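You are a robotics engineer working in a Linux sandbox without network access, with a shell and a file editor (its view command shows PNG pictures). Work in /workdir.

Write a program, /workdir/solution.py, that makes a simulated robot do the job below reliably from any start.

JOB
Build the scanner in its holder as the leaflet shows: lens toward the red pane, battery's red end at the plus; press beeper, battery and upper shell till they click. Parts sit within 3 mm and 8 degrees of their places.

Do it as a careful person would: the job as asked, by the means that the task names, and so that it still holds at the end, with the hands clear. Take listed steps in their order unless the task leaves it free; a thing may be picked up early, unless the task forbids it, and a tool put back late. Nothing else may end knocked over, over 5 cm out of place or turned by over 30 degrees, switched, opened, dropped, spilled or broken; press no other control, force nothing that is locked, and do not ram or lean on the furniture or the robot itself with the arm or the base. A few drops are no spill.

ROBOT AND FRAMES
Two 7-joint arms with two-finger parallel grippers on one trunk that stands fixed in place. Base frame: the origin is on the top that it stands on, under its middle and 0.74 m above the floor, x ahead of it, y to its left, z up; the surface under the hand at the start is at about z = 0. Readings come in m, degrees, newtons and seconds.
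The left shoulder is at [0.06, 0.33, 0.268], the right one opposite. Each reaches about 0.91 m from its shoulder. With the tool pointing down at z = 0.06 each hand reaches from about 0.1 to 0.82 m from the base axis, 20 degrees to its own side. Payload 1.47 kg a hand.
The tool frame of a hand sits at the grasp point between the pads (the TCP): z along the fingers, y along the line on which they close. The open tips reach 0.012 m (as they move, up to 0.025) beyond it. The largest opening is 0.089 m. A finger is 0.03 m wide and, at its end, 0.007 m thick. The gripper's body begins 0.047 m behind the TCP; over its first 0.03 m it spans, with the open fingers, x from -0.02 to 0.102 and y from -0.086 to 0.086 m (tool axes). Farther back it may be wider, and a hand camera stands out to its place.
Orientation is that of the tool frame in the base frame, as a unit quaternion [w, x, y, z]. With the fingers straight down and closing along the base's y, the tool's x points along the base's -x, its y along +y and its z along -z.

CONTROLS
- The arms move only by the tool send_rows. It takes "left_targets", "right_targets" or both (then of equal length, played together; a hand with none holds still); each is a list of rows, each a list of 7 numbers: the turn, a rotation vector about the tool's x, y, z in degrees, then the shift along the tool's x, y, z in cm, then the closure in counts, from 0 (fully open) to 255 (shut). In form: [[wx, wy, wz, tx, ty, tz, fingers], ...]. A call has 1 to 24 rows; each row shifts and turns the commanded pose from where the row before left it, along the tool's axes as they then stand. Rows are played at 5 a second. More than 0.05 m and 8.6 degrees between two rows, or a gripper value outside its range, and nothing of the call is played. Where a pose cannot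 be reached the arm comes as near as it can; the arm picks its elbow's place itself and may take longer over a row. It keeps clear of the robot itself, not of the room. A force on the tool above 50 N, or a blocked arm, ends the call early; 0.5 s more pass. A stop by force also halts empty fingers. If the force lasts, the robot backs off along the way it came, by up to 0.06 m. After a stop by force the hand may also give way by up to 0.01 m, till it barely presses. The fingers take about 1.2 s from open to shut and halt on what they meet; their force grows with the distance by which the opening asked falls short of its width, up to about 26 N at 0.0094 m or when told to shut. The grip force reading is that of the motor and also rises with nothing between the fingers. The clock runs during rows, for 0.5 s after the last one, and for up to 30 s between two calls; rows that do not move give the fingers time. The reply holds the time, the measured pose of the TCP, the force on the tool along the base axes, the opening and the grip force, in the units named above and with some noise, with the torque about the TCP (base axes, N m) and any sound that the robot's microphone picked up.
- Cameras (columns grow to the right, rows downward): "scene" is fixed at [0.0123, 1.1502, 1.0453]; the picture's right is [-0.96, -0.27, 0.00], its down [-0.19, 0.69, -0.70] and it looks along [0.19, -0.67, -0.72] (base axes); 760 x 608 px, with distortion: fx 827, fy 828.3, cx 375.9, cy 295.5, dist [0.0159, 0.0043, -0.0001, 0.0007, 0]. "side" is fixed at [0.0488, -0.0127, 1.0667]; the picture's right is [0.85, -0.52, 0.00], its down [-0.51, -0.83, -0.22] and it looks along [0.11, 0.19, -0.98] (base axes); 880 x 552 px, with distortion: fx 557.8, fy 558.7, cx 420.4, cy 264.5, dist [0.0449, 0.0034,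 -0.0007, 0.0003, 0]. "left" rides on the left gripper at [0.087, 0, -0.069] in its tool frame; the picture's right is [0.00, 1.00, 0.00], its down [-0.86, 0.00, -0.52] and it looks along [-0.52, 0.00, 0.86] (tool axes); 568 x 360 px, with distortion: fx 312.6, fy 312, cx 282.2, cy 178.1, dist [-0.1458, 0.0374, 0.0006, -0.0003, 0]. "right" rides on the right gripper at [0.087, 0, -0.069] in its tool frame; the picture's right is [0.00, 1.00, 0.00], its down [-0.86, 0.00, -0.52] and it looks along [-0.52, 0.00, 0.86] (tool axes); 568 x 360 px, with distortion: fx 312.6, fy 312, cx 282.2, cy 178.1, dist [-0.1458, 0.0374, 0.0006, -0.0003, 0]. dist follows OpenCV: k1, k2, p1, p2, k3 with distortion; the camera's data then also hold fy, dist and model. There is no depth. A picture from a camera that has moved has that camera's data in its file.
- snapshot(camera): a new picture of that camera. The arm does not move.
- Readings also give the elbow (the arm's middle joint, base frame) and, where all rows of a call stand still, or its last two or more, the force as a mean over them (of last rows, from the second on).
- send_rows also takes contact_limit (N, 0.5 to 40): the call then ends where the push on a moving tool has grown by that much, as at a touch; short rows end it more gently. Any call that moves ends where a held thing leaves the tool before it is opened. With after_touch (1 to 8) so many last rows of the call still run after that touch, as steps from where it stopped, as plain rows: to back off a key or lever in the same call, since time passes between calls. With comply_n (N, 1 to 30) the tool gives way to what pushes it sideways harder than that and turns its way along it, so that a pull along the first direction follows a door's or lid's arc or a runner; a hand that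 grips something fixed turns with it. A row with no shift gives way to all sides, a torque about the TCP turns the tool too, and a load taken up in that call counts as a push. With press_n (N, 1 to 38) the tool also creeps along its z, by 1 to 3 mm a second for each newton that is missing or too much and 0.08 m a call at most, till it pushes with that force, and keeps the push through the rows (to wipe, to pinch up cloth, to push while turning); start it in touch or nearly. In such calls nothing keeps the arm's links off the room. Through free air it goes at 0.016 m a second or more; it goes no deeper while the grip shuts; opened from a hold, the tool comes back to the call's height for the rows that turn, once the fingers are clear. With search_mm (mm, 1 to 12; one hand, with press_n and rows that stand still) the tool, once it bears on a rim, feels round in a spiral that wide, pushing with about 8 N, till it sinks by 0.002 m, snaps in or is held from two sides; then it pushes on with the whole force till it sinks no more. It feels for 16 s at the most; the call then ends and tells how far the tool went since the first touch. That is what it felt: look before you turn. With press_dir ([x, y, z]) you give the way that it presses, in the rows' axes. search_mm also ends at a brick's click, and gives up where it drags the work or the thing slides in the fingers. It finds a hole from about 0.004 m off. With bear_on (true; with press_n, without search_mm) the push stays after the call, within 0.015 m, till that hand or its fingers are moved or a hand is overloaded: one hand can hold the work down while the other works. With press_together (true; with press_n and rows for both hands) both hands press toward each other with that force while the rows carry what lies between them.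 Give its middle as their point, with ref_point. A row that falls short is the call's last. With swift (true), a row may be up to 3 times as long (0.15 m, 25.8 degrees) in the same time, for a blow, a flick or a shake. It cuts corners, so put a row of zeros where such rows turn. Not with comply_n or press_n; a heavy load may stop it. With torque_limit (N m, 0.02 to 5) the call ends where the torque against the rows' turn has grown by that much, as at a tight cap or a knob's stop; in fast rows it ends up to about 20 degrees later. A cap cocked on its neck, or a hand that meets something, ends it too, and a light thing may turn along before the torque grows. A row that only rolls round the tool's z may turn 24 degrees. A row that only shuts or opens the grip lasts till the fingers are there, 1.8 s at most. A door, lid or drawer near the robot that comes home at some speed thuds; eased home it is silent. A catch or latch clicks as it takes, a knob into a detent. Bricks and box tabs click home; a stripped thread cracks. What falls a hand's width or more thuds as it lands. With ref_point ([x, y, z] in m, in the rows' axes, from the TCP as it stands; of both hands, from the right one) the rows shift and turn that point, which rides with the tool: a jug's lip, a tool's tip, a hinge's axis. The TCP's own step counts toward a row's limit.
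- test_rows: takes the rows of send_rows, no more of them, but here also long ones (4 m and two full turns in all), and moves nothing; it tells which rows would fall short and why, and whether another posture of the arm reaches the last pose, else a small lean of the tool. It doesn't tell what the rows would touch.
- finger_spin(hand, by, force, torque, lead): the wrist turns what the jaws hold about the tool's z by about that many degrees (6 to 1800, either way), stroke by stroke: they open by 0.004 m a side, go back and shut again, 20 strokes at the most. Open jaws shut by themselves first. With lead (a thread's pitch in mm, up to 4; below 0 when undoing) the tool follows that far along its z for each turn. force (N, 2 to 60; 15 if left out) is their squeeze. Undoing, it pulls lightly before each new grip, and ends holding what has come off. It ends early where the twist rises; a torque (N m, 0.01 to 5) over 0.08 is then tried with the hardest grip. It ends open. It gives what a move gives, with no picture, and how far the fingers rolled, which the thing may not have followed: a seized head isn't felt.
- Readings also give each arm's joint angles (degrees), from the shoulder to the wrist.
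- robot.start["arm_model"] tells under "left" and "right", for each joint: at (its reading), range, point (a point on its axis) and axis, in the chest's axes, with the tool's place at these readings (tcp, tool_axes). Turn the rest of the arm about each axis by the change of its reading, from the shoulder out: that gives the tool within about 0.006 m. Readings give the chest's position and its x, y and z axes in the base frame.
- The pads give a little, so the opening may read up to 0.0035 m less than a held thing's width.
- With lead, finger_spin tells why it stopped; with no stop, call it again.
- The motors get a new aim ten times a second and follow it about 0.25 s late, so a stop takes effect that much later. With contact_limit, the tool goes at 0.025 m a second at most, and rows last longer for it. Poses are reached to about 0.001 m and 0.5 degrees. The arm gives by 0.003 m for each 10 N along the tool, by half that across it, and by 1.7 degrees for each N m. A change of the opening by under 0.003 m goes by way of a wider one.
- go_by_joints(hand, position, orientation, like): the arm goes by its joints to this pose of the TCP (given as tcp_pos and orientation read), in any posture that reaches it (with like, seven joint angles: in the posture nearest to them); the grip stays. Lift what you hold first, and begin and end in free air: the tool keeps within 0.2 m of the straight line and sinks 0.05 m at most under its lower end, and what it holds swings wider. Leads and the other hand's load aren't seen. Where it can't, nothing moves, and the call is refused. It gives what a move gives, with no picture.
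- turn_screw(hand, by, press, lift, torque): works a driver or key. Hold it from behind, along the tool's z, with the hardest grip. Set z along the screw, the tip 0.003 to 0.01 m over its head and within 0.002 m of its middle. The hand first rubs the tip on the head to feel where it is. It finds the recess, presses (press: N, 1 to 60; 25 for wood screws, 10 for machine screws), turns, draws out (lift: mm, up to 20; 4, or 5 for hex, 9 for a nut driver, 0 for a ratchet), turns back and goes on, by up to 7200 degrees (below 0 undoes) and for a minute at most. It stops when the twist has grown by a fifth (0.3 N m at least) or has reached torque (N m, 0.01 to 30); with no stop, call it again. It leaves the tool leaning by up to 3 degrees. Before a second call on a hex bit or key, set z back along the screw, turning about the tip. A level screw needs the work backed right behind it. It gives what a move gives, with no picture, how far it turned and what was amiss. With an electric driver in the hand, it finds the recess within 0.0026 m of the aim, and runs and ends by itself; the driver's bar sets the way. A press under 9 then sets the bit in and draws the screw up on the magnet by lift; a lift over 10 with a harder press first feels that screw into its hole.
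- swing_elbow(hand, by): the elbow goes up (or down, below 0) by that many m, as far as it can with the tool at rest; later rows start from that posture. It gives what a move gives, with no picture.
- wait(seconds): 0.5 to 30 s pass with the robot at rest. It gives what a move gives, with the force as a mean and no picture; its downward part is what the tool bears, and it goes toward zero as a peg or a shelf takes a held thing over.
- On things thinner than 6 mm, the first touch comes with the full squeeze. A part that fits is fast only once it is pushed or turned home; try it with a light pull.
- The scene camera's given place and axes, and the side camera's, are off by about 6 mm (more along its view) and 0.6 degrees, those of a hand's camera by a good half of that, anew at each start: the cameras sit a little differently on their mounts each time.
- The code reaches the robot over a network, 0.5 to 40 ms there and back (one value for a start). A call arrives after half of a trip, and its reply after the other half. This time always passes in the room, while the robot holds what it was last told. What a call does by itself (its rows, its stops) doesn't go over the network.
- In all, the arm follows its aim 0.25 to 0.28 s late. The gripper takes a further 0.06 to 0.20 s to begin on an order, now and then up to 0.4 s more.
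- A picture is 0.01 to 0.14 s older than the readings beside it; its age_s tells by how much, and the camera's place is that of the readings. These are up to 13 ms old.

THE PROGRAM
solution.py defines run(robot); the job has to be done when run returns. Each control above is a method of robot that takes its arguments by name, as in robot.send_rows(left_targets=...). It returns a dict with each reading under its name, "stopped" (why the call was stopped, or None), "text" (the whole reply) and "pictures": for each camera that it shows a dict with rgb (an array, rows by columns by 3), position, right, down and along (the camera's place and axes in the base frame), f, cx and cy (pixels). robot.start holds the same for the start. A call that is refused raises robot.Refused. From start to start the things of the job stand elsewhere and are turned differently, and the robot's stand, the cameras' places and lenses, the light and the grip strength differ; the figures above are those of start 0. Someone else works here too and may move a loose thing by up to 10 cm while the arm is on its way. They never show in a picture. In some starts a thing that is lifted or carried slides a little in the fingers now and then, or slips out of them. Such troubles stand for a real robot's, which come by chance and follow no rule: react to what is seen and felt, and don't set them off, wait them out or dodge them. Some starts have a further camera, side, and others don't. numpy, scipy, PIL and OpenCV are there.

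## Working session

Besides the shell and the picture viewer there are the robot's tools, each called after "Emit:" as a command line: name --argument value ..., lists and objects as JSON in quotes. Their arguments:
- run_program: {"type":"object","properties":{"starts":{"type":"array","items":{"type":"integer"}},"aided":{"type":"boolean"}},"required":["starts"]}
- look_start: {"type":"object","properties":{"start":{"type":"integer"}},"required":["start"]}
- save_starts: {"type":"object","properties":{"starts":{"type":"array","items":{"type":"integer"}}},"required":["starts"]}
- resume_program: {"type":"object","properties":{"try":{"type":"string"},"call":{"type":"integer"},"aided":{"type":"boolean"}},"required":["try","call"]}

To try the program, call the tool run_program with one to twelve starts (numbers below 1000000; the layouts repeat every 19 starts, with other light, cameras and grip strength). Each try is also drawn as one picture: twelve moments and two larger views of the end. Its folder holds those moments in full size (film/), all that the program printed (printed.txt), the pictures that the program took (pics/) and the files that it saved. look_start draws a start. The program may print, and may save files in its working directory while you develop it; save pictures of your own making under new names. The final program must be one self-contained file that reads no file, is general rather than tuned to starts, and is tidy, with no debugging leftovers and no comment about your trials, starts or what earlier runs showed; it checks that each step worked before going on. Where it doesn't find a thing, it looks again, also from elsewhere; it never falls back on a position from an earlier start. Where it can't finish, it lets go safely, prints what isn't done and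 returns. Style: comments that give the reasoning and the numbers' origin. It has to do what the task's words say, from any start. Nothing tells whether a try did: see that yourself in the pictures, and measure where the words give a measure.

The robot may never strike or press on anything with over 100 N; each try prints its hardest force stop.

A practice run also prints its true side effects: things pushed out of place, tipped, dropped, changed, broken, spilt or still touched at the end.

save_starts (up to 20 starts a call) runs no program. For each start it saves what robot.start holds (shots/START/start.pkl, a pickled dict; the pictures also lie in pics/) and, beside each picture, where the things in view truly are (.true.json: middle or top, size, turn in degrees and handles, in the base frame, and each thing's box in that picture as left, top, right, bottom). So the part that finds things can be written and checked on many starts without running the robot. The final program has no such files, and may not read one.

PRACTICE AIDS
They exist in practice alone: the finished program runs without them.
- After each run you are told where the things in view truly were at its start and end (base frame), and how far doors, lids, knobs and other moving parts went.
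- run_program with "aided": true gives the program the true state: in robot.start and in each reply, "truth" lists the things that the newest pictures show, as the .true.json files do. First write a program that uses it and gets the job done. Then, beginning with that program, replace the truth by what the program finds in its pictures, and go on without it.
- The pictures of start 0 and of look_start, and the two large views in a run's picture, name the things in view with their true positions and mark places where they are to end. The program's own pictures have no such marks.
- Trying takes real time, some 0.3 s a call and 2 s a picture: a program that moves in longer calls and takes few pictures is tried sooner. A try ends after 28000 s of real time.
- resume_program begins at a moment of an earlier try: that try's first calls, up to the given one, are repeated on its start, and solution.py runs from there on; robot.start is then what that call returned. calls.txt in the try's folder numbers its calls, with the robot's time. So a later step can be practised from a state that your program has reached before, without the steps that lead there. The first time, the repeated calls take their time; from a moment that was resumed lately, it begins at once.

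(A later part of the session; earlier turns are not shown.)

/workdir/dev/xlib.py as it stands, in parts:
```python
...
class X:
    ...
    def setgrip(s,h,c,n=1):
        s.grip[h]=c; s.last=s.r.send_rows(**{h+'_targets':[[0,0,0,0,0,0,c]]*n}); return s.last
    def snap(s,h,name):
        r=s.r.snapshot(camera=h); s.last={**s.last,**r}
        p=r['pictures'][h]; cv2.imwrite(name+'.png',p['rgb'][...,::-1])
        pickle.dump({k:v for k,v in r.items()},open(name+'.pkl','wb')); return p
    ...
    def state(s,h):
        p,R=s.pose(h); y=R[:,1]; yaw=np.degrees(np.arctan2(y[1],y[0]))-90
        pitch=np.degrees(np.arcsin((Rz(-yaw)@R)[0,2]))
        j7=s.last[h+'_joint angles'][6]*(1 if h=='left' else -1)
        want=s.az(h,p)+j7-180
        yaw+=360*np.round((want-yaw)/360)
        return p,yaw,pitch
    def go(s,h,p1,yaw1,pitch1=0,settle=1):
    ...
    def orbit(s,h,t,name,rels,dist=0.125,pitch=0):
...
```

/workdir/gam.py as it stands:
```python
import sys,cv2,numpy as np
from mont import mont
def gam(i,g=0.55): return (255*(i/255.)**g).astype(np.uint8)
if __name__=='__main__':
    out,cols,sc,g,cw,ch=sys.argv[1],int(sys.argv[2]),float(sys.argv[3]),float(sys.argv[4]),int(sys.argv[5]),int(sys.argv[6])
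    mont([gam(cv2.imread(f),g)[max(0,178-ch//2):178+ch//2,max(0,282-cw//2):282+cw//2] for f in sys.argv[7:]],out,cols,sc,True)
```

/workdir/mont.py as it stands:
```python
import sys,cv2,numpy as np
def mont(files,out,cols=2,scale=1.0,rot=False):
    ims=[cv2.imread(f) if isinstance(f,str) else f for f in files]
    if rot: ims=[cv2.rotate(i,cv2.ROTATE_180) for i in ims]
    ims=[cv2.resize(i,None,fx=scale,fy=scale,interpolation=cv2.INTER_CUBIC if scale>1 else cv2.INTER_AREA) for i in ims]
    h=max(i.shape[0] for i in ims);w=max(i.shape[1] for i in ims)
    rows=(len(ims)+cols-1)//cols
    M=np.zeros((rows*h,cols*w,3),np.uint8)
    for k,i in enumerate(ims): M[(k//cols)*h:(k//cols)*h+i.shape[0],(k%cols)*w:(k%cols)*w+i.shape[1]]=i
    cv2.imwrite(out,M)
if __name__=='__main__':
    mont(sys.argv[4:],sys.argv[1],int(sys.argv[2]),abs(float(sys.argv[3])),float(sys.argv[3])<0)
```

View /tmp/a.png

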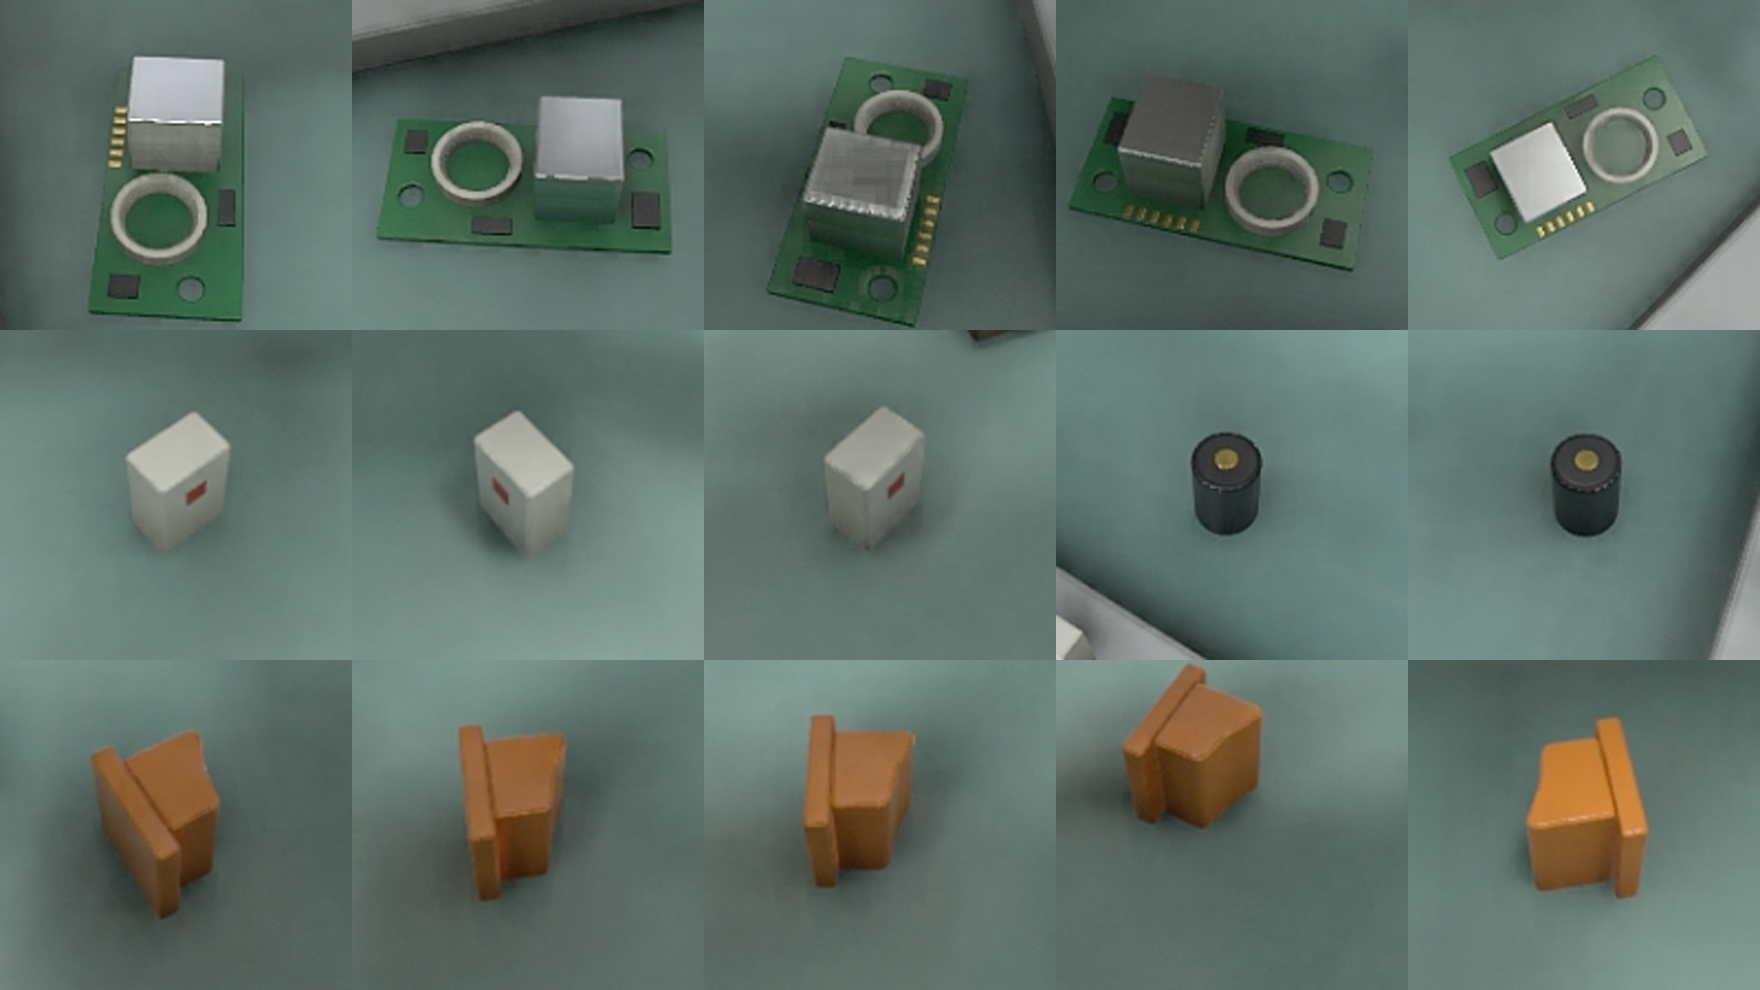

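View /tmp/b.png

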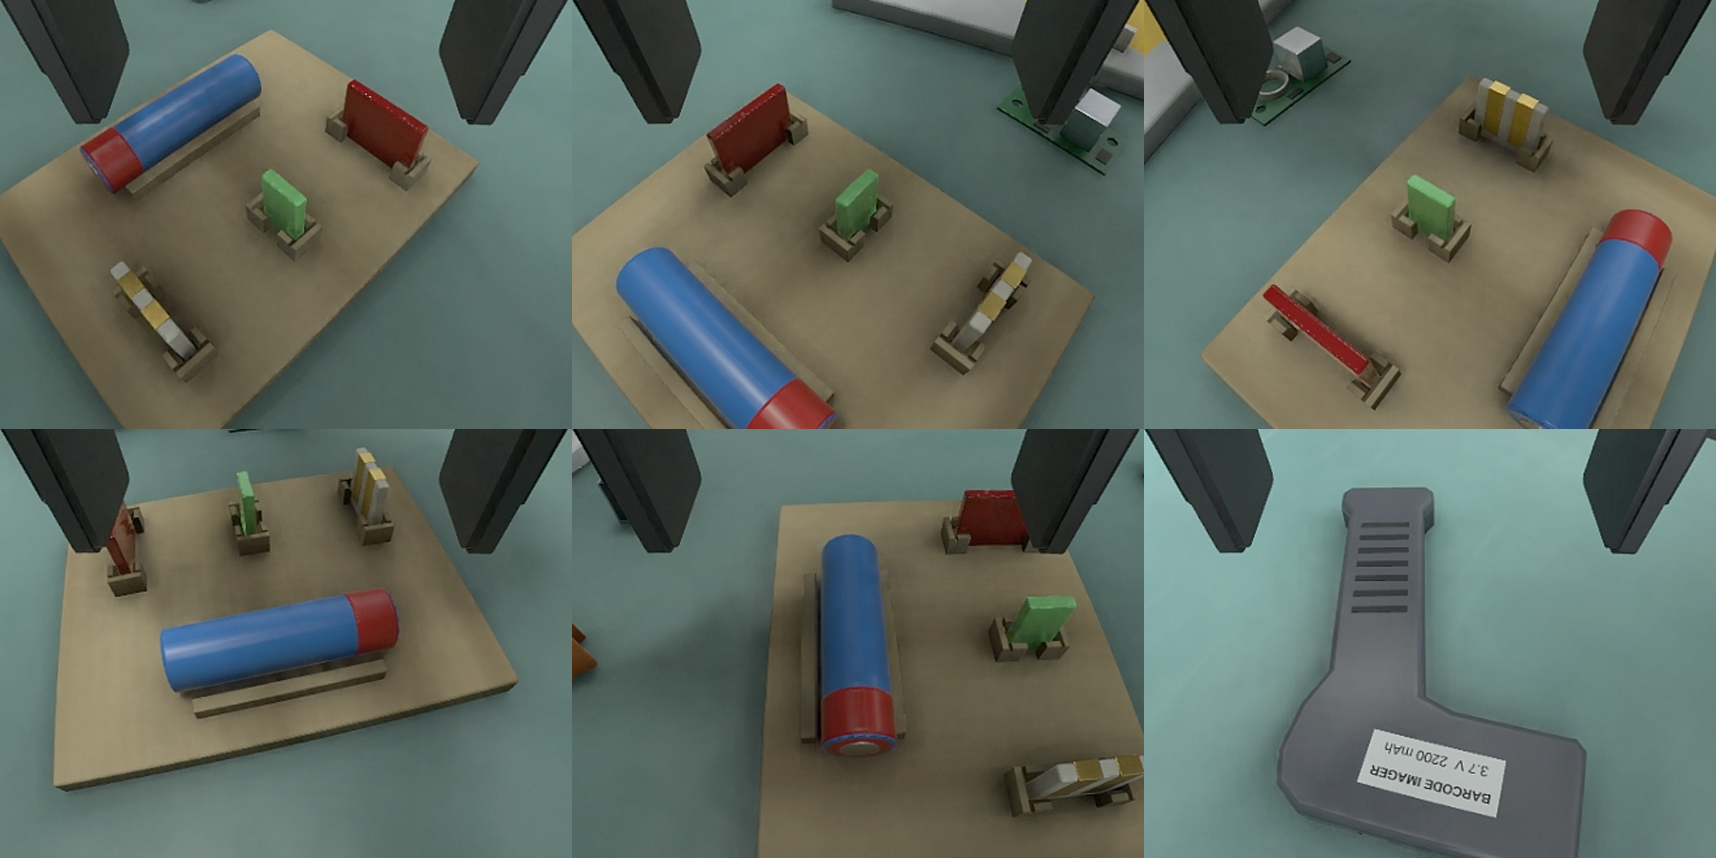

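```bash
cd /workdir; cat > dev/mv.py <<'E'
import numpy as np,cv2,pickle,glob,os
from scipy.spatial.transform import Rotation as Rot
from scipy.optimize import least_squares
def quat2R(q): return Rot.from_quat([q[1],q[2],q[3],q[0]]).as_matrix()
class V:
    def __init__(s,f):
        r=pickle.load(open(f,'rb')); s.name=os.path.basename(f)[:-4]
        s.h=list(r['pictures'])[0]; p=r['pictures'][s.h]; s.r=r
        s.rgb=p['rgb']; s.K=np.array([[p['f'],0,p['cx']],[0,p['fy'],p['cy']],[0,0,1]]); s.dist=np.array(p['dist'],float)
        s.c0=np.array(p['position']); s.R0=np.array([p['right'],p['down'],p['along']]).T
        u,_,v=np.linalg.svd(s.R0); s.R0=u@v
        s.tp=np.array(r[s.h+'_tcp_pos']); s.tR=quat2R(r[s.h+'_orientation'])
        s.cal(np.zeros(6))
    def cal(s,k):
        s.c=s.c0+s.R0@k[:3]; s.R=s.R0@Rot.from_rotvec(k[3:6]).as_matrix()
    def proj(s,P):
        q=(P-s.c)@s.R; x=q[...,0]/q[...,2]; y=q[...,1]/q[...,2]; r=x*x+y*y; k1,k2,p1,p2,k3=s.dist
        g=1+k1*r+k2*r*r
        return np.stack([s.K[0,0]*(x*g+2*p1*x*y+p2*(r+2*x*x))+s.K[0,2],s.K[1,1]*(y*g+p1*(r+2*y*y)+2*p2*x*y)+s.K[1,2]],-1)
    def und(s,uv):
        n=cv2.undistortPointsIter(np.array(uv,float).reshape(-1,1,2),s.K,s.dist,None,None,(3,30,1e-9))[:,0]
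        return np.c_[n,np.ones(len(n))]
    def onz(s,uv,z):
        d=s.und(uv)@s.R.T; return s.c+d*((z-s.c[2])/d[:,2])[:,None]
def load(run,pat='*'): return [V(f) for f in sorted(glob.glob(f'{run}/{pat}_[0-9][0-9][0-9].pkl'),key=lambda f:f[-7:])]
def fingermask():
    m=np.full((360,568),255,np.uint8)
    cv2.fillPoly(m,[np.array([[60,360],[120,232],[165,232],[185,290],[160,360]]),np.array([[410,360],[385,290],[400,232],[450,232],[520,360]])],0); return m
def bundle(vs):
    sift=cv2.SIFT_create(contrastThreshold=0.02); F=[]
    for v in vs:
        g=(255*(cv2.cvtColor(v.rgb,cv2.COLOR_RGB2GRAY)/255.)**.6).astype(np.uint8)
        k,d=sift.detectAndCompute(g,fingermask()); k2=[i for i in range(len(k)) if k[i].size<9]
        F.append((v.und([np.array(k[i].pt)-0.25 for i in k2]) if k2 else np.zeros((0,3)),d[k2] if k2 else None))
    I=[];J=[];A=[];B=[]
    for i in range(len(vs)):
        for j in range(i):
            if len(F[i][0])<3 or len(F[j][0])<3 or np.linalg.norm(vs[i].c-vs[j].c)>0.2: continue
            for m,n in cv2.BFMatcher().knnMatch(F[i][1],F[j][1],k=2):
                if m.distance<0.7*n.distance: I.append(i);J.append(j);A.append(F[i][0][m.queryIdx]);B.append(F[j][0][m.trainIdx])
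    I,J,A,B=map(np.array,(I,J,A,B))
    def res(k,full=False):
        for v in vs: v.cal(k)
        R=np.array([v.R for v in vs]);C=np.array([v.c for v in vs])
        a=np.einsum('nij,nj->ni',R[I],A);b=np.einsum('nij,nj->ni',R[J],B)
        n=np.cross(a,b);nn=np.linalg.norm(n,axis=1);d=((C[J]-C[I])*n).sum(1)/nn
        t=(np.cross(C[J]-C[I],b)*n).sum(1)/nn**2
        if full: return d/t*312,C[I]+a*t[:,None],nn
        return d/np.maximum(t,0.05)*312
    k=np.zeros(6);r,P,nn=res(k,True);ok=(abs(P[:,2]-0.015)<0.035)&(abs(r)<25)&(nn>0.15)
    I,J,A,B=I[ok],J[ok],A[ok],B[ok]
    for sc in (5,2,1,0.5,0.3): k=least_squares(res,k,loss='cauchy',f_scale=sc,x_scale=1e-3).x
    r,P,nn=res(k,True); print(len(r),'med',np.median(abs(r)),'k',np.round(k[:3]*1000,2),np.round(np.degrees(k[3:]),3))
    return k,P[abs(r)<0.4]
E
cd dev; python3 -c "
from mv import *
vs=[v for v in load('../runs/003_start1') if v.h=='left']
rel=np.array([np.r_[(v.c0-v.tp)@v.tR*1000,Rot.from_matrix(v.tR.T@v.R0).as_euler('xyz',degrees=True)] for v in vs]);print(rel.mean(0),rel.std(0))
k,P=bundle(vs);np.save('k003L.npy',k)
h,e=np.histogram(P[:,2]*1000,np.arange(-3,35,0.5));print([(float(a),int(b)) for a,b in zip(e,h) if b>8])
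for part in (vs[:30],vs[30:]): bundle(part)
"
```

```text
Traceback (most recent call last):
  File "<string>", line 3, in <module>
    vs=[v for v in load('../runs/003_start1') if v.h=='left']
                   ~~~~^^^^^^^^^^^^^^^^^^^^^^
  File "/workdir/dev/mv.py", line 25, in load
    def load(run,pat='*'): return [V(f) for f in sorted(glob.glob(f'{run}/{pat}_[0-9][0-9][0-9].pkl'),key=lambda f:f[-7:])]
                                   ~^^^
  File "/workdir/dev/mv.py", line 12, in __init__
    s.tp=np.array(r[s.h+'_tcp_pos']); s.tR=quat2R(r[s.h+'_orientation'])
                  ~^^^^^^^^^^^^^^^^
KeyError: 'left_tcp_pos'
```

```bash
cd /workdir/dev; python3 -c "
import pickle;r=pickle.load(open('../runs/003_start1/lower_000.pkl','rb'));print({k:(v if k not in('pictures','truth') else '') for k,v in r.items()})"
sed -i "s/^        s.tp=np.array.*$//" mv.py;  python3 -c "
from mv import *
vs=[v for v in load('../runs/003_start1') if v.h=='left']
k,P=bundle(vs);np.save('k003L.npy',k)
h,e=np.histogram(P[:,2]*1000,np.arange(-3,35,0.5));print([(float(a),int(b)) for a,b in zip(e,h) if b>8])
for part in (vs[:30],vs[30:]): bundle(part)
"
```

```text
{'stopped': None, 'text': 'taken', 'taken': '', 'truth': '', 'pictures': ''}
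2366 med 0.8295150131671105 k [-0.21 -2.54  8.46] [-0.163 -0.035 -0.228]
[(3.5, 30), (4.0, 81), (4.5, 37), (6.5, 9), (7.5, 12), (8.0, 12), (8.5, 11), (9.0, 11), (10.0, 11), (10.5, 13), (11.0, 11), (12.5, 9), (13.5, 17), (14.0, 30), (14.5, 28), (15.0, 43), (15.5, 72), (16.0, 89), (16.5, 45), (17.0, 13), (17.5, 12), (21.0, 9), (21.5, 10)]
1166 med 0.7443123543288609 k [-0.22 -2.52  8.61] [-0.147 -0.009 -0.225]
946 med 0.906283977978401 k [-0.28 -2.33  8.08] [-0.146 -0.022 -0.208]/workdir/dev/mv.py:48: RuntimeWarning: invalid value encountered in divide
  if full: return d/t*312,C[I]+a*t[:,None],nn
```

```bash
cd /workdir/dev; cat > ba2.py <<'E'
from mv import *
import sys
from scipy.sparse import lil_matrix
def matches(vs):
    sift=cv2.SIFT_create(contrastThreshold=0.02,enable_precise_upscale=True); F=[]
    for v in vs:
        g=(255*(cv2.cvtColor(v.rgb,cv2.COLOR_RGB2GRAY)/255.)**.6).astype(np.uint8)
        k,d=sift.detectAndCompute(g,fingermask()); k2=[i for i in range(len(k)) if k[i].size<6]
        F.append((np.array([k[i].pt for i in k2]),d[k2] if k2 else None))
    I=[];J=[];A=[];B=[]
    for i in range(len(vs)):
        for j in range(i):
            if len(F[i][0])<3 or len(F[j][0])<3 or np.linalg.norm(vs[i].c-vs[j].c)>0.2: continue
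            for m,n in cv2.BFMatcher().knnMatch(F[i][1],F[j][1],k=2):
                if m.distance<0.7*n.distance: I.append(i);J.append(j);A.append(F[i][0][m.queryIdx]);B.append(F[j][0][m.trainIdx])
    return map(np.array,(I,J,A,B))
vs=[v for v in load('../runs/003_start1') if v.h=='left']
I,J,A,B=matches(vs)
K0=vs[0].K.copy();d0=vs[0].dist.copy()
def res(k,full=False):
    k=np.r_[k,np.zeros(12-len(k))]
    for v in vs: v.cal(k)
    v=vs[0];v.K=K0.copy();v.K[0,0]*=1+k[6];v.K[1,1]*=1+k[6]+k[11];v.K[0,2]+=k[7]*312;v.K[1,2]+=k[8]*312;v.dist=d0+np.r_[k[9:11],0,0,0]
    R=np.array([v.R for v in vs]);C=np.array([v.c for v in vs])
    a=np.einsum('nij,nj->ni',R[I],vs[0].und(A));b=np.einsum('nij,nj->ni',R[J],vs[0].und(B))
    n=np.cross(a,b);nn=np.linalg.norm(n,axis=1)+1e-9;d=((C[J]-C[I])*n).sum(1)/nn
    t=(np.cross(C[J]-C[I],b)*n).sum(1)/nn**2
    if full: return d/(t+1e-9)*312,C[I]+a*t[:,None],nn
    return d/np.maximum(t,0.05)*312
r,P,nn=res(np.zeros(6),True);ok=(abs(P[:,2]-0.015)<0.035)&(abs(r)<25)&(nn>0.15)
I,J,A,B=I[ok],J[ok],A[ok],B[ok]
for n in (6,7,9,12):
    k=np.zeros(n)
    for sc in (5,2,1,0.5,0.3): k=least_squares(res,k,loss='cauchy',f_scale=sc,x_scale=1e-3).x
    r,P,nn=res(k,True);print(n,len(r),np.median(abs(r)),np.round(k*1000,2))
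    h,e=np.histogram(P[abs(r)<.5,2]*1000,np.arange(-3,35,0.5));print([(float(a),int(b)) for a,b in zip(e,h) if b>12])
for i,v in enumerate(vs):
    m=(I==i)|(J==i)
    if m.sum()>25: print(v.name,m.sum(),round(np.median(abs(r[m])),2),end='; ')
E
python3 ba2.py
```

```text
6 1846 0.8229349234480108 [-0.22 -2.53  8.47 -2.77 -0.61 -4.15]
[(3.5, 34), (4.0, 115), (4.5, 33), (8.0, 16), (11.0, 13), (14.0, 32), (14.5, 35), (15.0, 33), (15.5, 42), (16.0, 82), (16.5, 30)]
7 1846 0.8248266369690098 [-0.22 -2.71  7.73 -3.98 -0.68 -4.31  6.32]
[(3.5, 53), (4.0, 106), (4.5, 21), (8.0, 18), (13.5, 14), (14.0, 32), (14.5, 40), (15.0, 29), (15.5, 42), (16.0, 76), (16.5, 26), (17.0, 13)]
9 1846 0.8199907042283254 [-0.21 -2.76  8.02 -0.69 -0.78 -4.34  4.2  -0.04 -3.67]
[(3.5, 52), (4.0, 101), (4.5, 24), (8.0, 20), (13.5, 15), (14.0, 32), (14.5, 35), (15.0, 25), (15.5, 42), (16.0, 81), (16.5, 29)]
12 1846 0.8380250165350829 [-0.2  -2.97  7.85 -1.89 -0.59 -4.38  6.36  0.22 -3.94 -4.09  2.9   1.14]
[(3.5, 72), (4.0, 84), (4.5, 23), (8.0, 18), (13.5, 22), (14.0, 32), (14.5, 37), (15.0, 25), (15.5, 34), (16.0, 82), (16.5, 28)]
lower_000 52 0.94; lower_001 58 0.99; lower_002 46 1.18; lower_003 40 1.2; lower_004 69 0.8; lower_005 68 0.62; lower_006 41 1.32; lowertop_007 59 1.76; lowertop_008 63 0.54; lower_009 97 0.5; lower_010 109 1.14; lower_011 104 0.44; lower_012 81 0.63; lower_013 53 4.39; lower_014 86 0.85; lower_015 113 0.52; lowertop_016 77 0.64; lowertop_017 85 0.37; lower_018 38 0.72; lower_019 70 0.49; lower_020 75 0.54; lower_021 69 0.87; lower_022 103 0.56; lower_023 33 3.76; lower_024 42 0.86; lowertop_025 72 0.33; lowertop_026 75 1.04; holder_027 41 0.61; holder_028 77 0.7; holder_029 75 0.93; holder_030 64 0.83; holder_031 75 0.93; holder_032 56 0.97; holder_033 41 1.07; holder_035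 43 2.0; holder_037 43 3.99; holder_039 39 1.92; board_043 38 1.19; board_044 55 3.39; board_045 37 7.31; board_046 40 3.19; board_047 42 1.87; board_048 57 5.24; board_049 37 2.99; board_050 48 2.86; rack_051 34 1.81; rack_052 27 0.69; rack_053 33 3.69; rack_054 32 0.61; rack_055 26 0.92; rack_057 34 7.27; batt_061 32 0.93; batt_062 33 1.14; batt_063 31 0.6; upper_065 45 0.37; upper_066 55 0.37; upper_067 53 0.22; upper_068 59 0.47; upper_069 48 0.51; upper_070 34 0.35; upper_071 46 0.27; upper_072 56 0.41; upper_073 38 0.35; 
```

```bash
cd /workdir/dev; cat >> mv.py <<'E'
def Rz(a): return Rot.from_euler('z',a,degrees=True).as_matrix()
def ortho(v,org,yaw,z,xr,yr,res):
    """picture with object x to the right, y up; mm"""
    xs=np.arange(xr[0],xr[1],res);ys=np.arange(yr[1],yr[0],-res)
    X,Y=np.meshgrid(xs,ys);P=np.stack([X,Y,np.full_like(X,z)],-1)/1000@Rz(yaw).T+np.r_[org[:2],0]
    uv=v.proj(P).astype(np.float32); q=(P-v.c)@v.R
    im=cv2.remap(v.rgb,uv[...,0],uv[...,1],cv2.INTER_CUBIC).astype(np.float32)
    m=(cv2.remap(fingermask(),uv[...,0],uv[...,1],cv2.INTER_NEAREST)>0)&(np.hypot(q[...,0],q[...,1])<1.3*q[...,2])
    return im,m
def grid(im,xr,yr,res,step=10):
    im=np.ascontiguousarray(im)
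    for x in range(int(np.ceil(xr[0]/step))*step,int(xr[1]),step):
        u=int(round((x-xr[0])/res));cv2.putText(im,str(x),(u+1,10),0,0.35,(0,255,255),1)
        for y in range(int(np.ceil(yr[0]/step))*step,int(yr[1])+1,step):
            w=int(round((yr[1]-y)/res));cv2.drawMarker(im,(u,w),(0,255,255),cv2.MARKER_CROSS,5)
    for y in range(int(np.ceil(yr[0]/step))*step,int(yr[1])+1,step): cv2.putText(im,str(y),(0,int(round((yr[1]-y)/res))-1),0,0.35,(0,255,255),1)
    return im
def stack(vs,org,yaw,z,xr,yr,res,g=0.6,step=10):
    S=0;N=0
    for v in vs:
        im,m=ortho(v,org,yaw,z,xr,yr,res);S=S+im*m[...,None];N=N+m
    im=(255*(np.clip(S/np.maximum(N,1)[...,None],0,255)/255)**g).astype(np.uint8)[...,::-1]
    im=grid(im,xr,yr,res,step);cv2.putText(im,f'z={z}',(30,30),0,0.6,(0,0,255),2);return im
E
python3 -c "
from mv import *
vs=[v for v in load('../runs/003_start1','holder')]
k=np.load('k003L.npy')
for v in vs:v.cal(k)
cv2.imwrite('/tmp/a.png',np.hstack([stack(vs,[0.3,0.06],-90,z,(-85,85),(-110,110),0.3,1) for z in (8,12,20)]))
"
```

```text
(no output)
```

View /tmp/a.png

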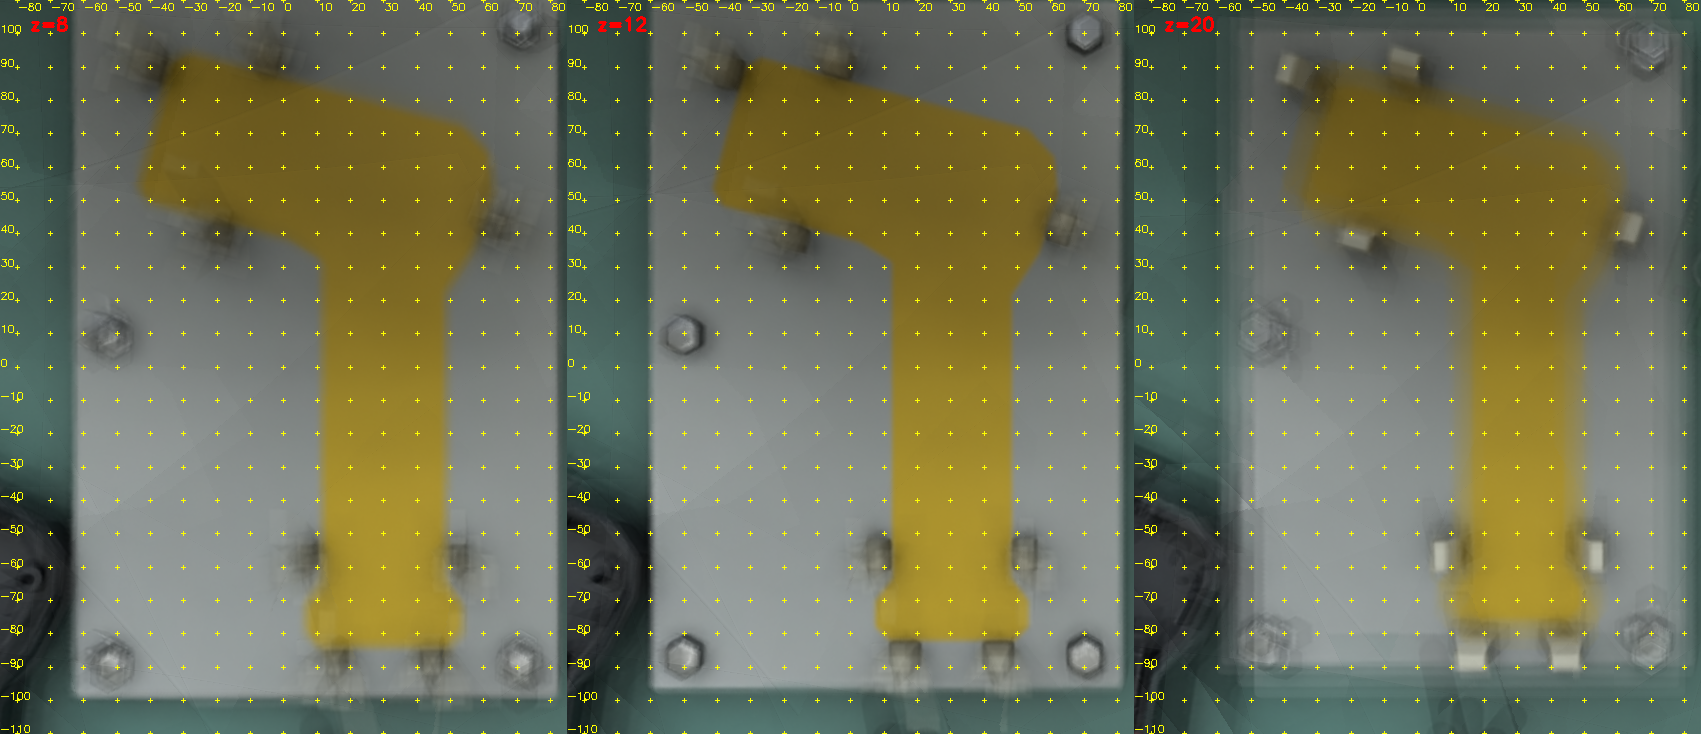

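```bash
cd /workdir; cat > dev/e3.py <<'E'
def run(robot):
    x=X(robot); h='right'
    T={t['name']:t for t in robot.start['truth']}
    x.go('left',[0.35,0.45,0.3],x.state('left')[1])
    rels=[-140,-95,-50,0,50,95,140]
    x.orbit(h,T['scan engine']['centre'],'engine',rels[::-1],0.125,0)
    x.orbit(h,T['scan engine']['centre'],'engine',[-100,-10],0.15,-28)
    x.orbit(h,T['white trigger switch']['centre'],'switch',[0,90],0.15,-28)
    x.orbit(h,[0.3,0.03,0.01],'holder',rels[::-1],0.17,0)
    x.orbit(h,[0.3,0.03,0.01],'holder',[-100,0,100],0.2,-28)
    x.go(h,[0.3,0,0.15],-90,0)
    x.go(h,[0.40,-0.33,0.15],-90,0)
    x.go(h,[0.40,-0.33,0.04],-90,0,0)
    P=lambda:np.round(np.array(x.last[h+'_tcp_pos'])*1000,1)
    print(P())
    for i in range(3): x.last=robot.wait(seconds=0.5); print('wait',P())
    for i in range(2): x.setgrip(h,0); print('zero',P())
    for d in (0.02,0.02,0.05,0.1,-0.1,-0.05,0.3,1,-1):
        x.last=robot.send_rows(right_targets=[[0,0,0,d,0,0,0]]); a=P(); x.last=robot.wait(seconds=0.5); print(d,a,P())
    for c in [0,60,120,150,170,190,210,225,240,250,255]:
        x.setgrip(h,c,3); w=x.last[h+'_width']; ff=x.last[h+'_finger_force']
        x.go(h,[0.40,-0.33,0.032],-90,0,1); x.snap(h,f'fing_{x.n:03d}'); x.n+=1
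        x.last=robot.send_rows(right_targets=[[0,0,0,0,0,0.15,c]]*16,contact_limit=3); a=P(); f=x.last[h+'_wrist_force']; st=x.last['stopped']
        x.last=robot.wait(seconds=0.5)
        print(c,w,ff,a,f,P(),x.last[h+'_wrist_force'])
        if c==0: print(st)
        x.go(h,[0.40,-0.33,0.04],-90,0,0)
E
cat dev/xlib.py dev/e3.py > solution.py
```

```text
(no output)
```

Emit:
run_program --starts '[17]' --aided true

```text
start 17: the program ran to its end; ended at 133 s after 142 calls; force stops 0; side effects: none; picture: runs/004_start17/film.png
truly, at the start (base frame, m): lower scanner shell middle [0.191, 0.226, 0.011], turned -88.0 degrees; red scanner pane middle [0.213, -0.172, 0.02], turned -81.0 degrees; green lamp lens middle [0.258, -0.165, 0.02], turned -81.0 degrees; charging contact plate middle [0.302, -0.157, 0.02], turned -81.0 degrees; scan engine middle [0.315, -0.086, 0.011], turned -55.0 degrees; green circuit board middle [0.116, -0.18, 0.009], turned -43.0 degrees; white trigger switch middle [0.376, -0.127, 0.011], turned -55.0 degrees; orange trigger middle [0.21, -0.303, 0.011], turned 123.0 degrees; black beeper middle [0.173, -0.054, 0.008], turned -42.0 degrees; blue battery middle [0.266, -0.217, 0.017], turned -81.0 degrees; upper scanner shell middle [0.299, 0.455, 0.009], turned -80.0 degrees; leaflet middle [0.554, 0.051, 0.133], turned -97.0 degrees; small parts rack middle [0.261, -0.189, 0.008], turned -81.0 degrees
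truly, at the end (base frame, m): lower scanner shell middle [0.191, 0.226, 0.011], turned -88.0 degrees; red scanner pane middle [0.213, -0.172, 0.02], turned -81.0 degrees; green lamp lens middle [0.258, -0.165, 0.02], turned -81.0 degrees; charging contact plate middle [0.302, -0.157, 0.02], turned -81.0 degrees; scan engine middle [0.315, -0.086, 0.011], turned -55.0 degrees; green circuit board middle [0.116, -0.18, 0.009], turned -43.0 degrees; white trigger switch middle [0.376, -0.127, 0.011], turned -55.0 degrees; orange trigger middle [0.21, -0.303, 0.011], turned 123.0 degrees; black beeper middle [0.173, -0.054, 0.008], turned -42.0 degrees; blue battery middle [0.266, -0.217, 0.017], turned -81.0 degrees; upper scanner shell middle [0.299, 0.455, 0.009], turned -80.0 degrees; small parts rack middle [0.261, -0.189, 0.008], turned -81.0 degrees; leaflet middle [0.554, 0.051, 0.133], turned -97.0 degrees
  -0.33   0.032] -90 err mm [-4.  21.5 -5.5] deg [ 4.2 -0.3  1.1] [174.3, -22.6, -173.9, 124.8, -176.5, -32.6, 86.0]
170 0.0298 0.0 [ 397.  -307.5   26.1] [-0.4, 0.6, 0.6] [ 396.9 -307.5   26.1] [-0.5, -0.4, -1.0]
go right [ 0.4  -0.33  0.04] -90 err mm [ -3.6  21.3 -13. ] deg [ 4.2 -0.3  1.1] [174.3, -22.5, -174.0, 124.7, -176.5, -32.7, 86.0]
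go right [ 0.4   -0.33   0.032] -90 err mm [-3.6 21.3 -5. ] deg [ 4.2 -0.3  1.1] [174.3, -22.5, -174.0, 124.7, -176.5, -32.7, 86.0]
190 0.0226 0.1 [ 398.2 -308.4   26.3] [-0.4, -0.6, 0.1] [ 398.1 -308.3   26.4] [1.1, -0.5, -0.3]
go right [ 0.4  -0.33  0.04] -90 err mm [ -1.9  21.7 -13.6] deg [ 4.2 -0.3  0.5] [174.6, -22.8, -174.2, 124.4, -176.4, -32.7, 86.5]
go right [ 0.4   -0.33   0.032] -90 err mm [-2.1 21.7 -5.3] deg [ 4.2 -0.3  0.5] [174.5, -22.7, -174.1, 124.4, -176.4, -32.7, 86.5]
210 0.0159 0.1 [ 397.9 -308.4   26.4] [0.2, -0.2, -0.4] [ 398.  -308.3   26.4] [-1.2, 0.0, 0.7]
go right [ 0.4  -0.33  0.04] -90 err mm [ -2.   21.7 -13.6] deg [ 4.2 -0.3  0.5] [174.5, -22.8, -174.1, 124.4, -176.5, -32.7, 86.5]
go right [ 0.4   -0.33   0.032] -90 err mm [-2.6 20.6 -5.8] deg [ 4.2 -0.3  0.5] [174.3, -22.7, -174.1, 124.5, -176.5, -32.6, 86.4]
225 0.0108 0.1 [ 397.6 -309.4   26.2] [0.7, -0.4, -0.1] [ 397.6 -309.4   26.2] [-0.2, 0.8, 0.6]
go right [ 0.4  -0.33  0.04] -90 err mm [ -2.4  20.6 -13.8] deg [ 4.2 -0.3  0.5] [174.4, -22.8, -174.1, 124.5, -176.5, -32.6, 86.4]
go right [ 0.4   -0.33   0.032] -90 err mm [-1.9 21.5 -5.8] deg [ 4.2 -0.3  0.5] [174.6, -22.9, -174.1, 124.3, -176.5, -32.7, 86.6]
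240 0.0061 0.0 [ 398.3 -308.5   26. ] [0.4, 0.5, 1.2] [ 398.2 -308.5   26. ] [0.2, 0.4, 0.3]
go right [ 0.4  -0.33  0.04] -90 err mm [ -1.6  21.5 -13.3] deg [ 4.2 -0.3  0.5] [174.5, -22.8, -174.1, 124.3, -176.5, -32.7, 86.6]
go right [ 0.4   -0.33   0.032] -90 err mm [-2.2 21.7 -4.7] deg [ 4.5 -0.5  0.5] [173.9, -22.5, -173.7, 124.6, -176.1, -32.5, 85.9]
250 0.0018 0.0 [ 397.9 -308.5   25.9] [1.0, 0.8, 1.0] [ 398.1 -309.9   25.9] [0.2, 0.0, 0.3]
go right [ 0.4  -0.33  0.04] -90 err mm [ -1.9  20.1 -14.1] deg [ 4.5 -0.5  0.5] [173.6, -22.8, -173.7, 124.6, -176.2, -32.4, 85.7]
go right [ 0.4   -0.33   0.032] -90 err mm [-1.9 20.1 -6.2] deg [ 4.5 -0.5  0.5] [173.6, -22.8, -173.7, 124.6, -176.2, -32.4, 85.7]
255 0.0 18.3 [ 398.  -309.8   25.5] [-0.1, -0.4, 1.3] [ 398.1 -309.8   25.5] [-0.8, -0.1, 0.1]
go right [ 0.4  -0.33  0.04] -90 err mm [ -1.9  20.2 -14.5] deg [ 4.5 -0.5  0.5] [173.6, -22.8, -173.6, 124.6, -176.2, -32.3, 85.8]
```

```bash
cd /workdir; R=runs/004_start17; cat $R/printed.txt | head -22; python3 gam.py /tmp/a.png 5 2.4 0.65 130 130 $R/engine_*.png $R/switch_009.png
```

```text
go right [ 0.337 -0.085  0.049] 4 err mm [-2.1 -1.3 -3.1] deg [ 0.2  0.1 -0.2] [48.7, 2.1, -7.1, 150.0, 1.0, 27.9, -142.8]
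go right [ 0.332 -0.101  0.049] -41 err mm [1.6 1.  2.5] deg [-0.1 -0.3  0. ] [47.5, -0.7, -7.4, 152.1, -0.8, 28.5, -98.0]
go right [ 0.317 -0.064  0.049] -276 err mm [-1.9 -0.9 -0.9] deg [-0.2  0.3  0.1] [39.0, 1.9, 7.0, 149.6, -0.4, 28.9, 142.4]
go right [ 0.295 -0.056  0.059] -236 err mm [2.1 0.6 0.1] deg [ 0.1 -0.  -0. ] [55.2, 7.8, 6.2, 139.4, -33.1, 51.7, 142.9]
go right [ 0.284 -0.106  0.14 ] -146 err mm [ 1.2 -1.7 -0.9] deg [0.1 0.  0. ] [57.3, -41.3, -20.5, 175.8, -47.5, 21.1, 46.1]
go right [ 0.346 -0.147  0.14 ] -147 err mm [0.5 2.6 0.8] deg [-0.3  0.2  0.4] [53.6, -35.2, -32.5, 171.0, -48.5, 17.2, 32.4]
go right [ 0.346 -0.147  0.059] -147 err mm [-0.8 -0.2 -2. ] deg [ 0.  -0.1 -0.1] [94.6, -19.4, -80.2, 160.9, -116.7, 9.9, 92.6]
go right [ 0.396 -0.157  0.059] -57 err mm [ 1.  -0.4  3.7] deg [ 0.2 -0.  -0.2] [165.1, -37.5, -150.1, 108.0, -168.7, -49.6, 60.5]
go right [0.299 0.03  0.14 ] 16 err mm [  71.9 -142.    -0.4] deg [  5.1  22.  -54.5] [174.0, -29.4, -143.8, 103.7, -176.2, -60.1, 64.5]
go right [0.299 0.03  0.087] 16 err mm [  69.7 -140.3   53.3] deg [  4.8  21.5 -54. ] [174.6, -29.0, -143.9, 104.1, -176.5, -59.9, 64.7]
go right [0.299 0.03  0.087] -29 err mm [  67.2 -139.    52.2] deg [12.7 17.1 -9.6] [174.3, -28.5, -143.5, 105.0, -176.1, -59.0, 64.5]
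go right [0.3   0.031 0.087] -74 err mm [  60.9 -133.3   50.6] deg [17.8 10.1 32.9] [175.3, -27.0, -143.6, 106.7, -175.7, -57.1, 67.2]
go right [0.3   0.031 0.087] -124 err mm [  57.1 -127.3   48.2] deg [21.2  1.3 78.4] [176.1, -25.8, -144.1, 108.2, -174.8, -55.1, 71.2]
go right [0.301 0.03  0.087] -174 err mm [  44.9 -105.1   40.5] deg [ 16.4 -10.3 105.3] [176.4, -20.1, -140.9, 115.3, -174.7, -45.4, 97.3]
go right [0.301 0.029 0.087] -219 err mm [  41.6 -100.4   37.9] deg [ 11.8 -18.4 141.8] [176.4, -18.3, -140.3, 117.5, -174.1, -42.7, 105.6]
go right [0.3   0.029 0.087] -264 err mm [ 40.  -98.   37.1] deg [  -2.5   25.4 -177.8] [176.1, -16.3, -139.2, 119.6, -174.3, -40.2, 114.2]
go right [0.276 0.053 0.14 ] -224 err mm [ 50.8 -95.4   1.1] deg [ -1.6  10.3 109.2] [176.5, -6.9, -133.4, 124.9, -174.7, -33.0, 152.5]
go right [0.276 0.053 0.108] -224 err mm [ 48.1 -94.9  32.9] deg [ -1.2   9.4 105. ] [176.5, -5.0, -132.6, 126.5, -174.9, -31.4, 157.9]
go right [0.281 0.002 0.108] -124 err mm [ 12.9 -14.9  11.2] deg [-2.   1.5  2. ] [176.1, -2.2, -125.3, 133.4, -174.9, -20.1, 167.7]
go right [0.331 0.017 0.108] -24 err mm [-14.3 -13.9   6.4] deg [ -0.4  -0.7 -38. ] [175.0, -32.1, -129.5, 110.8, -176.5, -41.7, 98.7]
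go right [0.3  0.   0.15] -90 err mm [ 15.8   1.2 -34.1] deg [26.3  6.  26.9] [174.8, -30.9, -129.4, 111.7, -176.1, -41.1, 99.5]
go right [ 0.4  -0.33  0.15] -90 err mm [-7.6 25.6 -4.4] deg [ 4.3 -0.2  2.5] [171.2, -8.4, -169.9, 121.3, -176.4, -50.2, 86.5]
```

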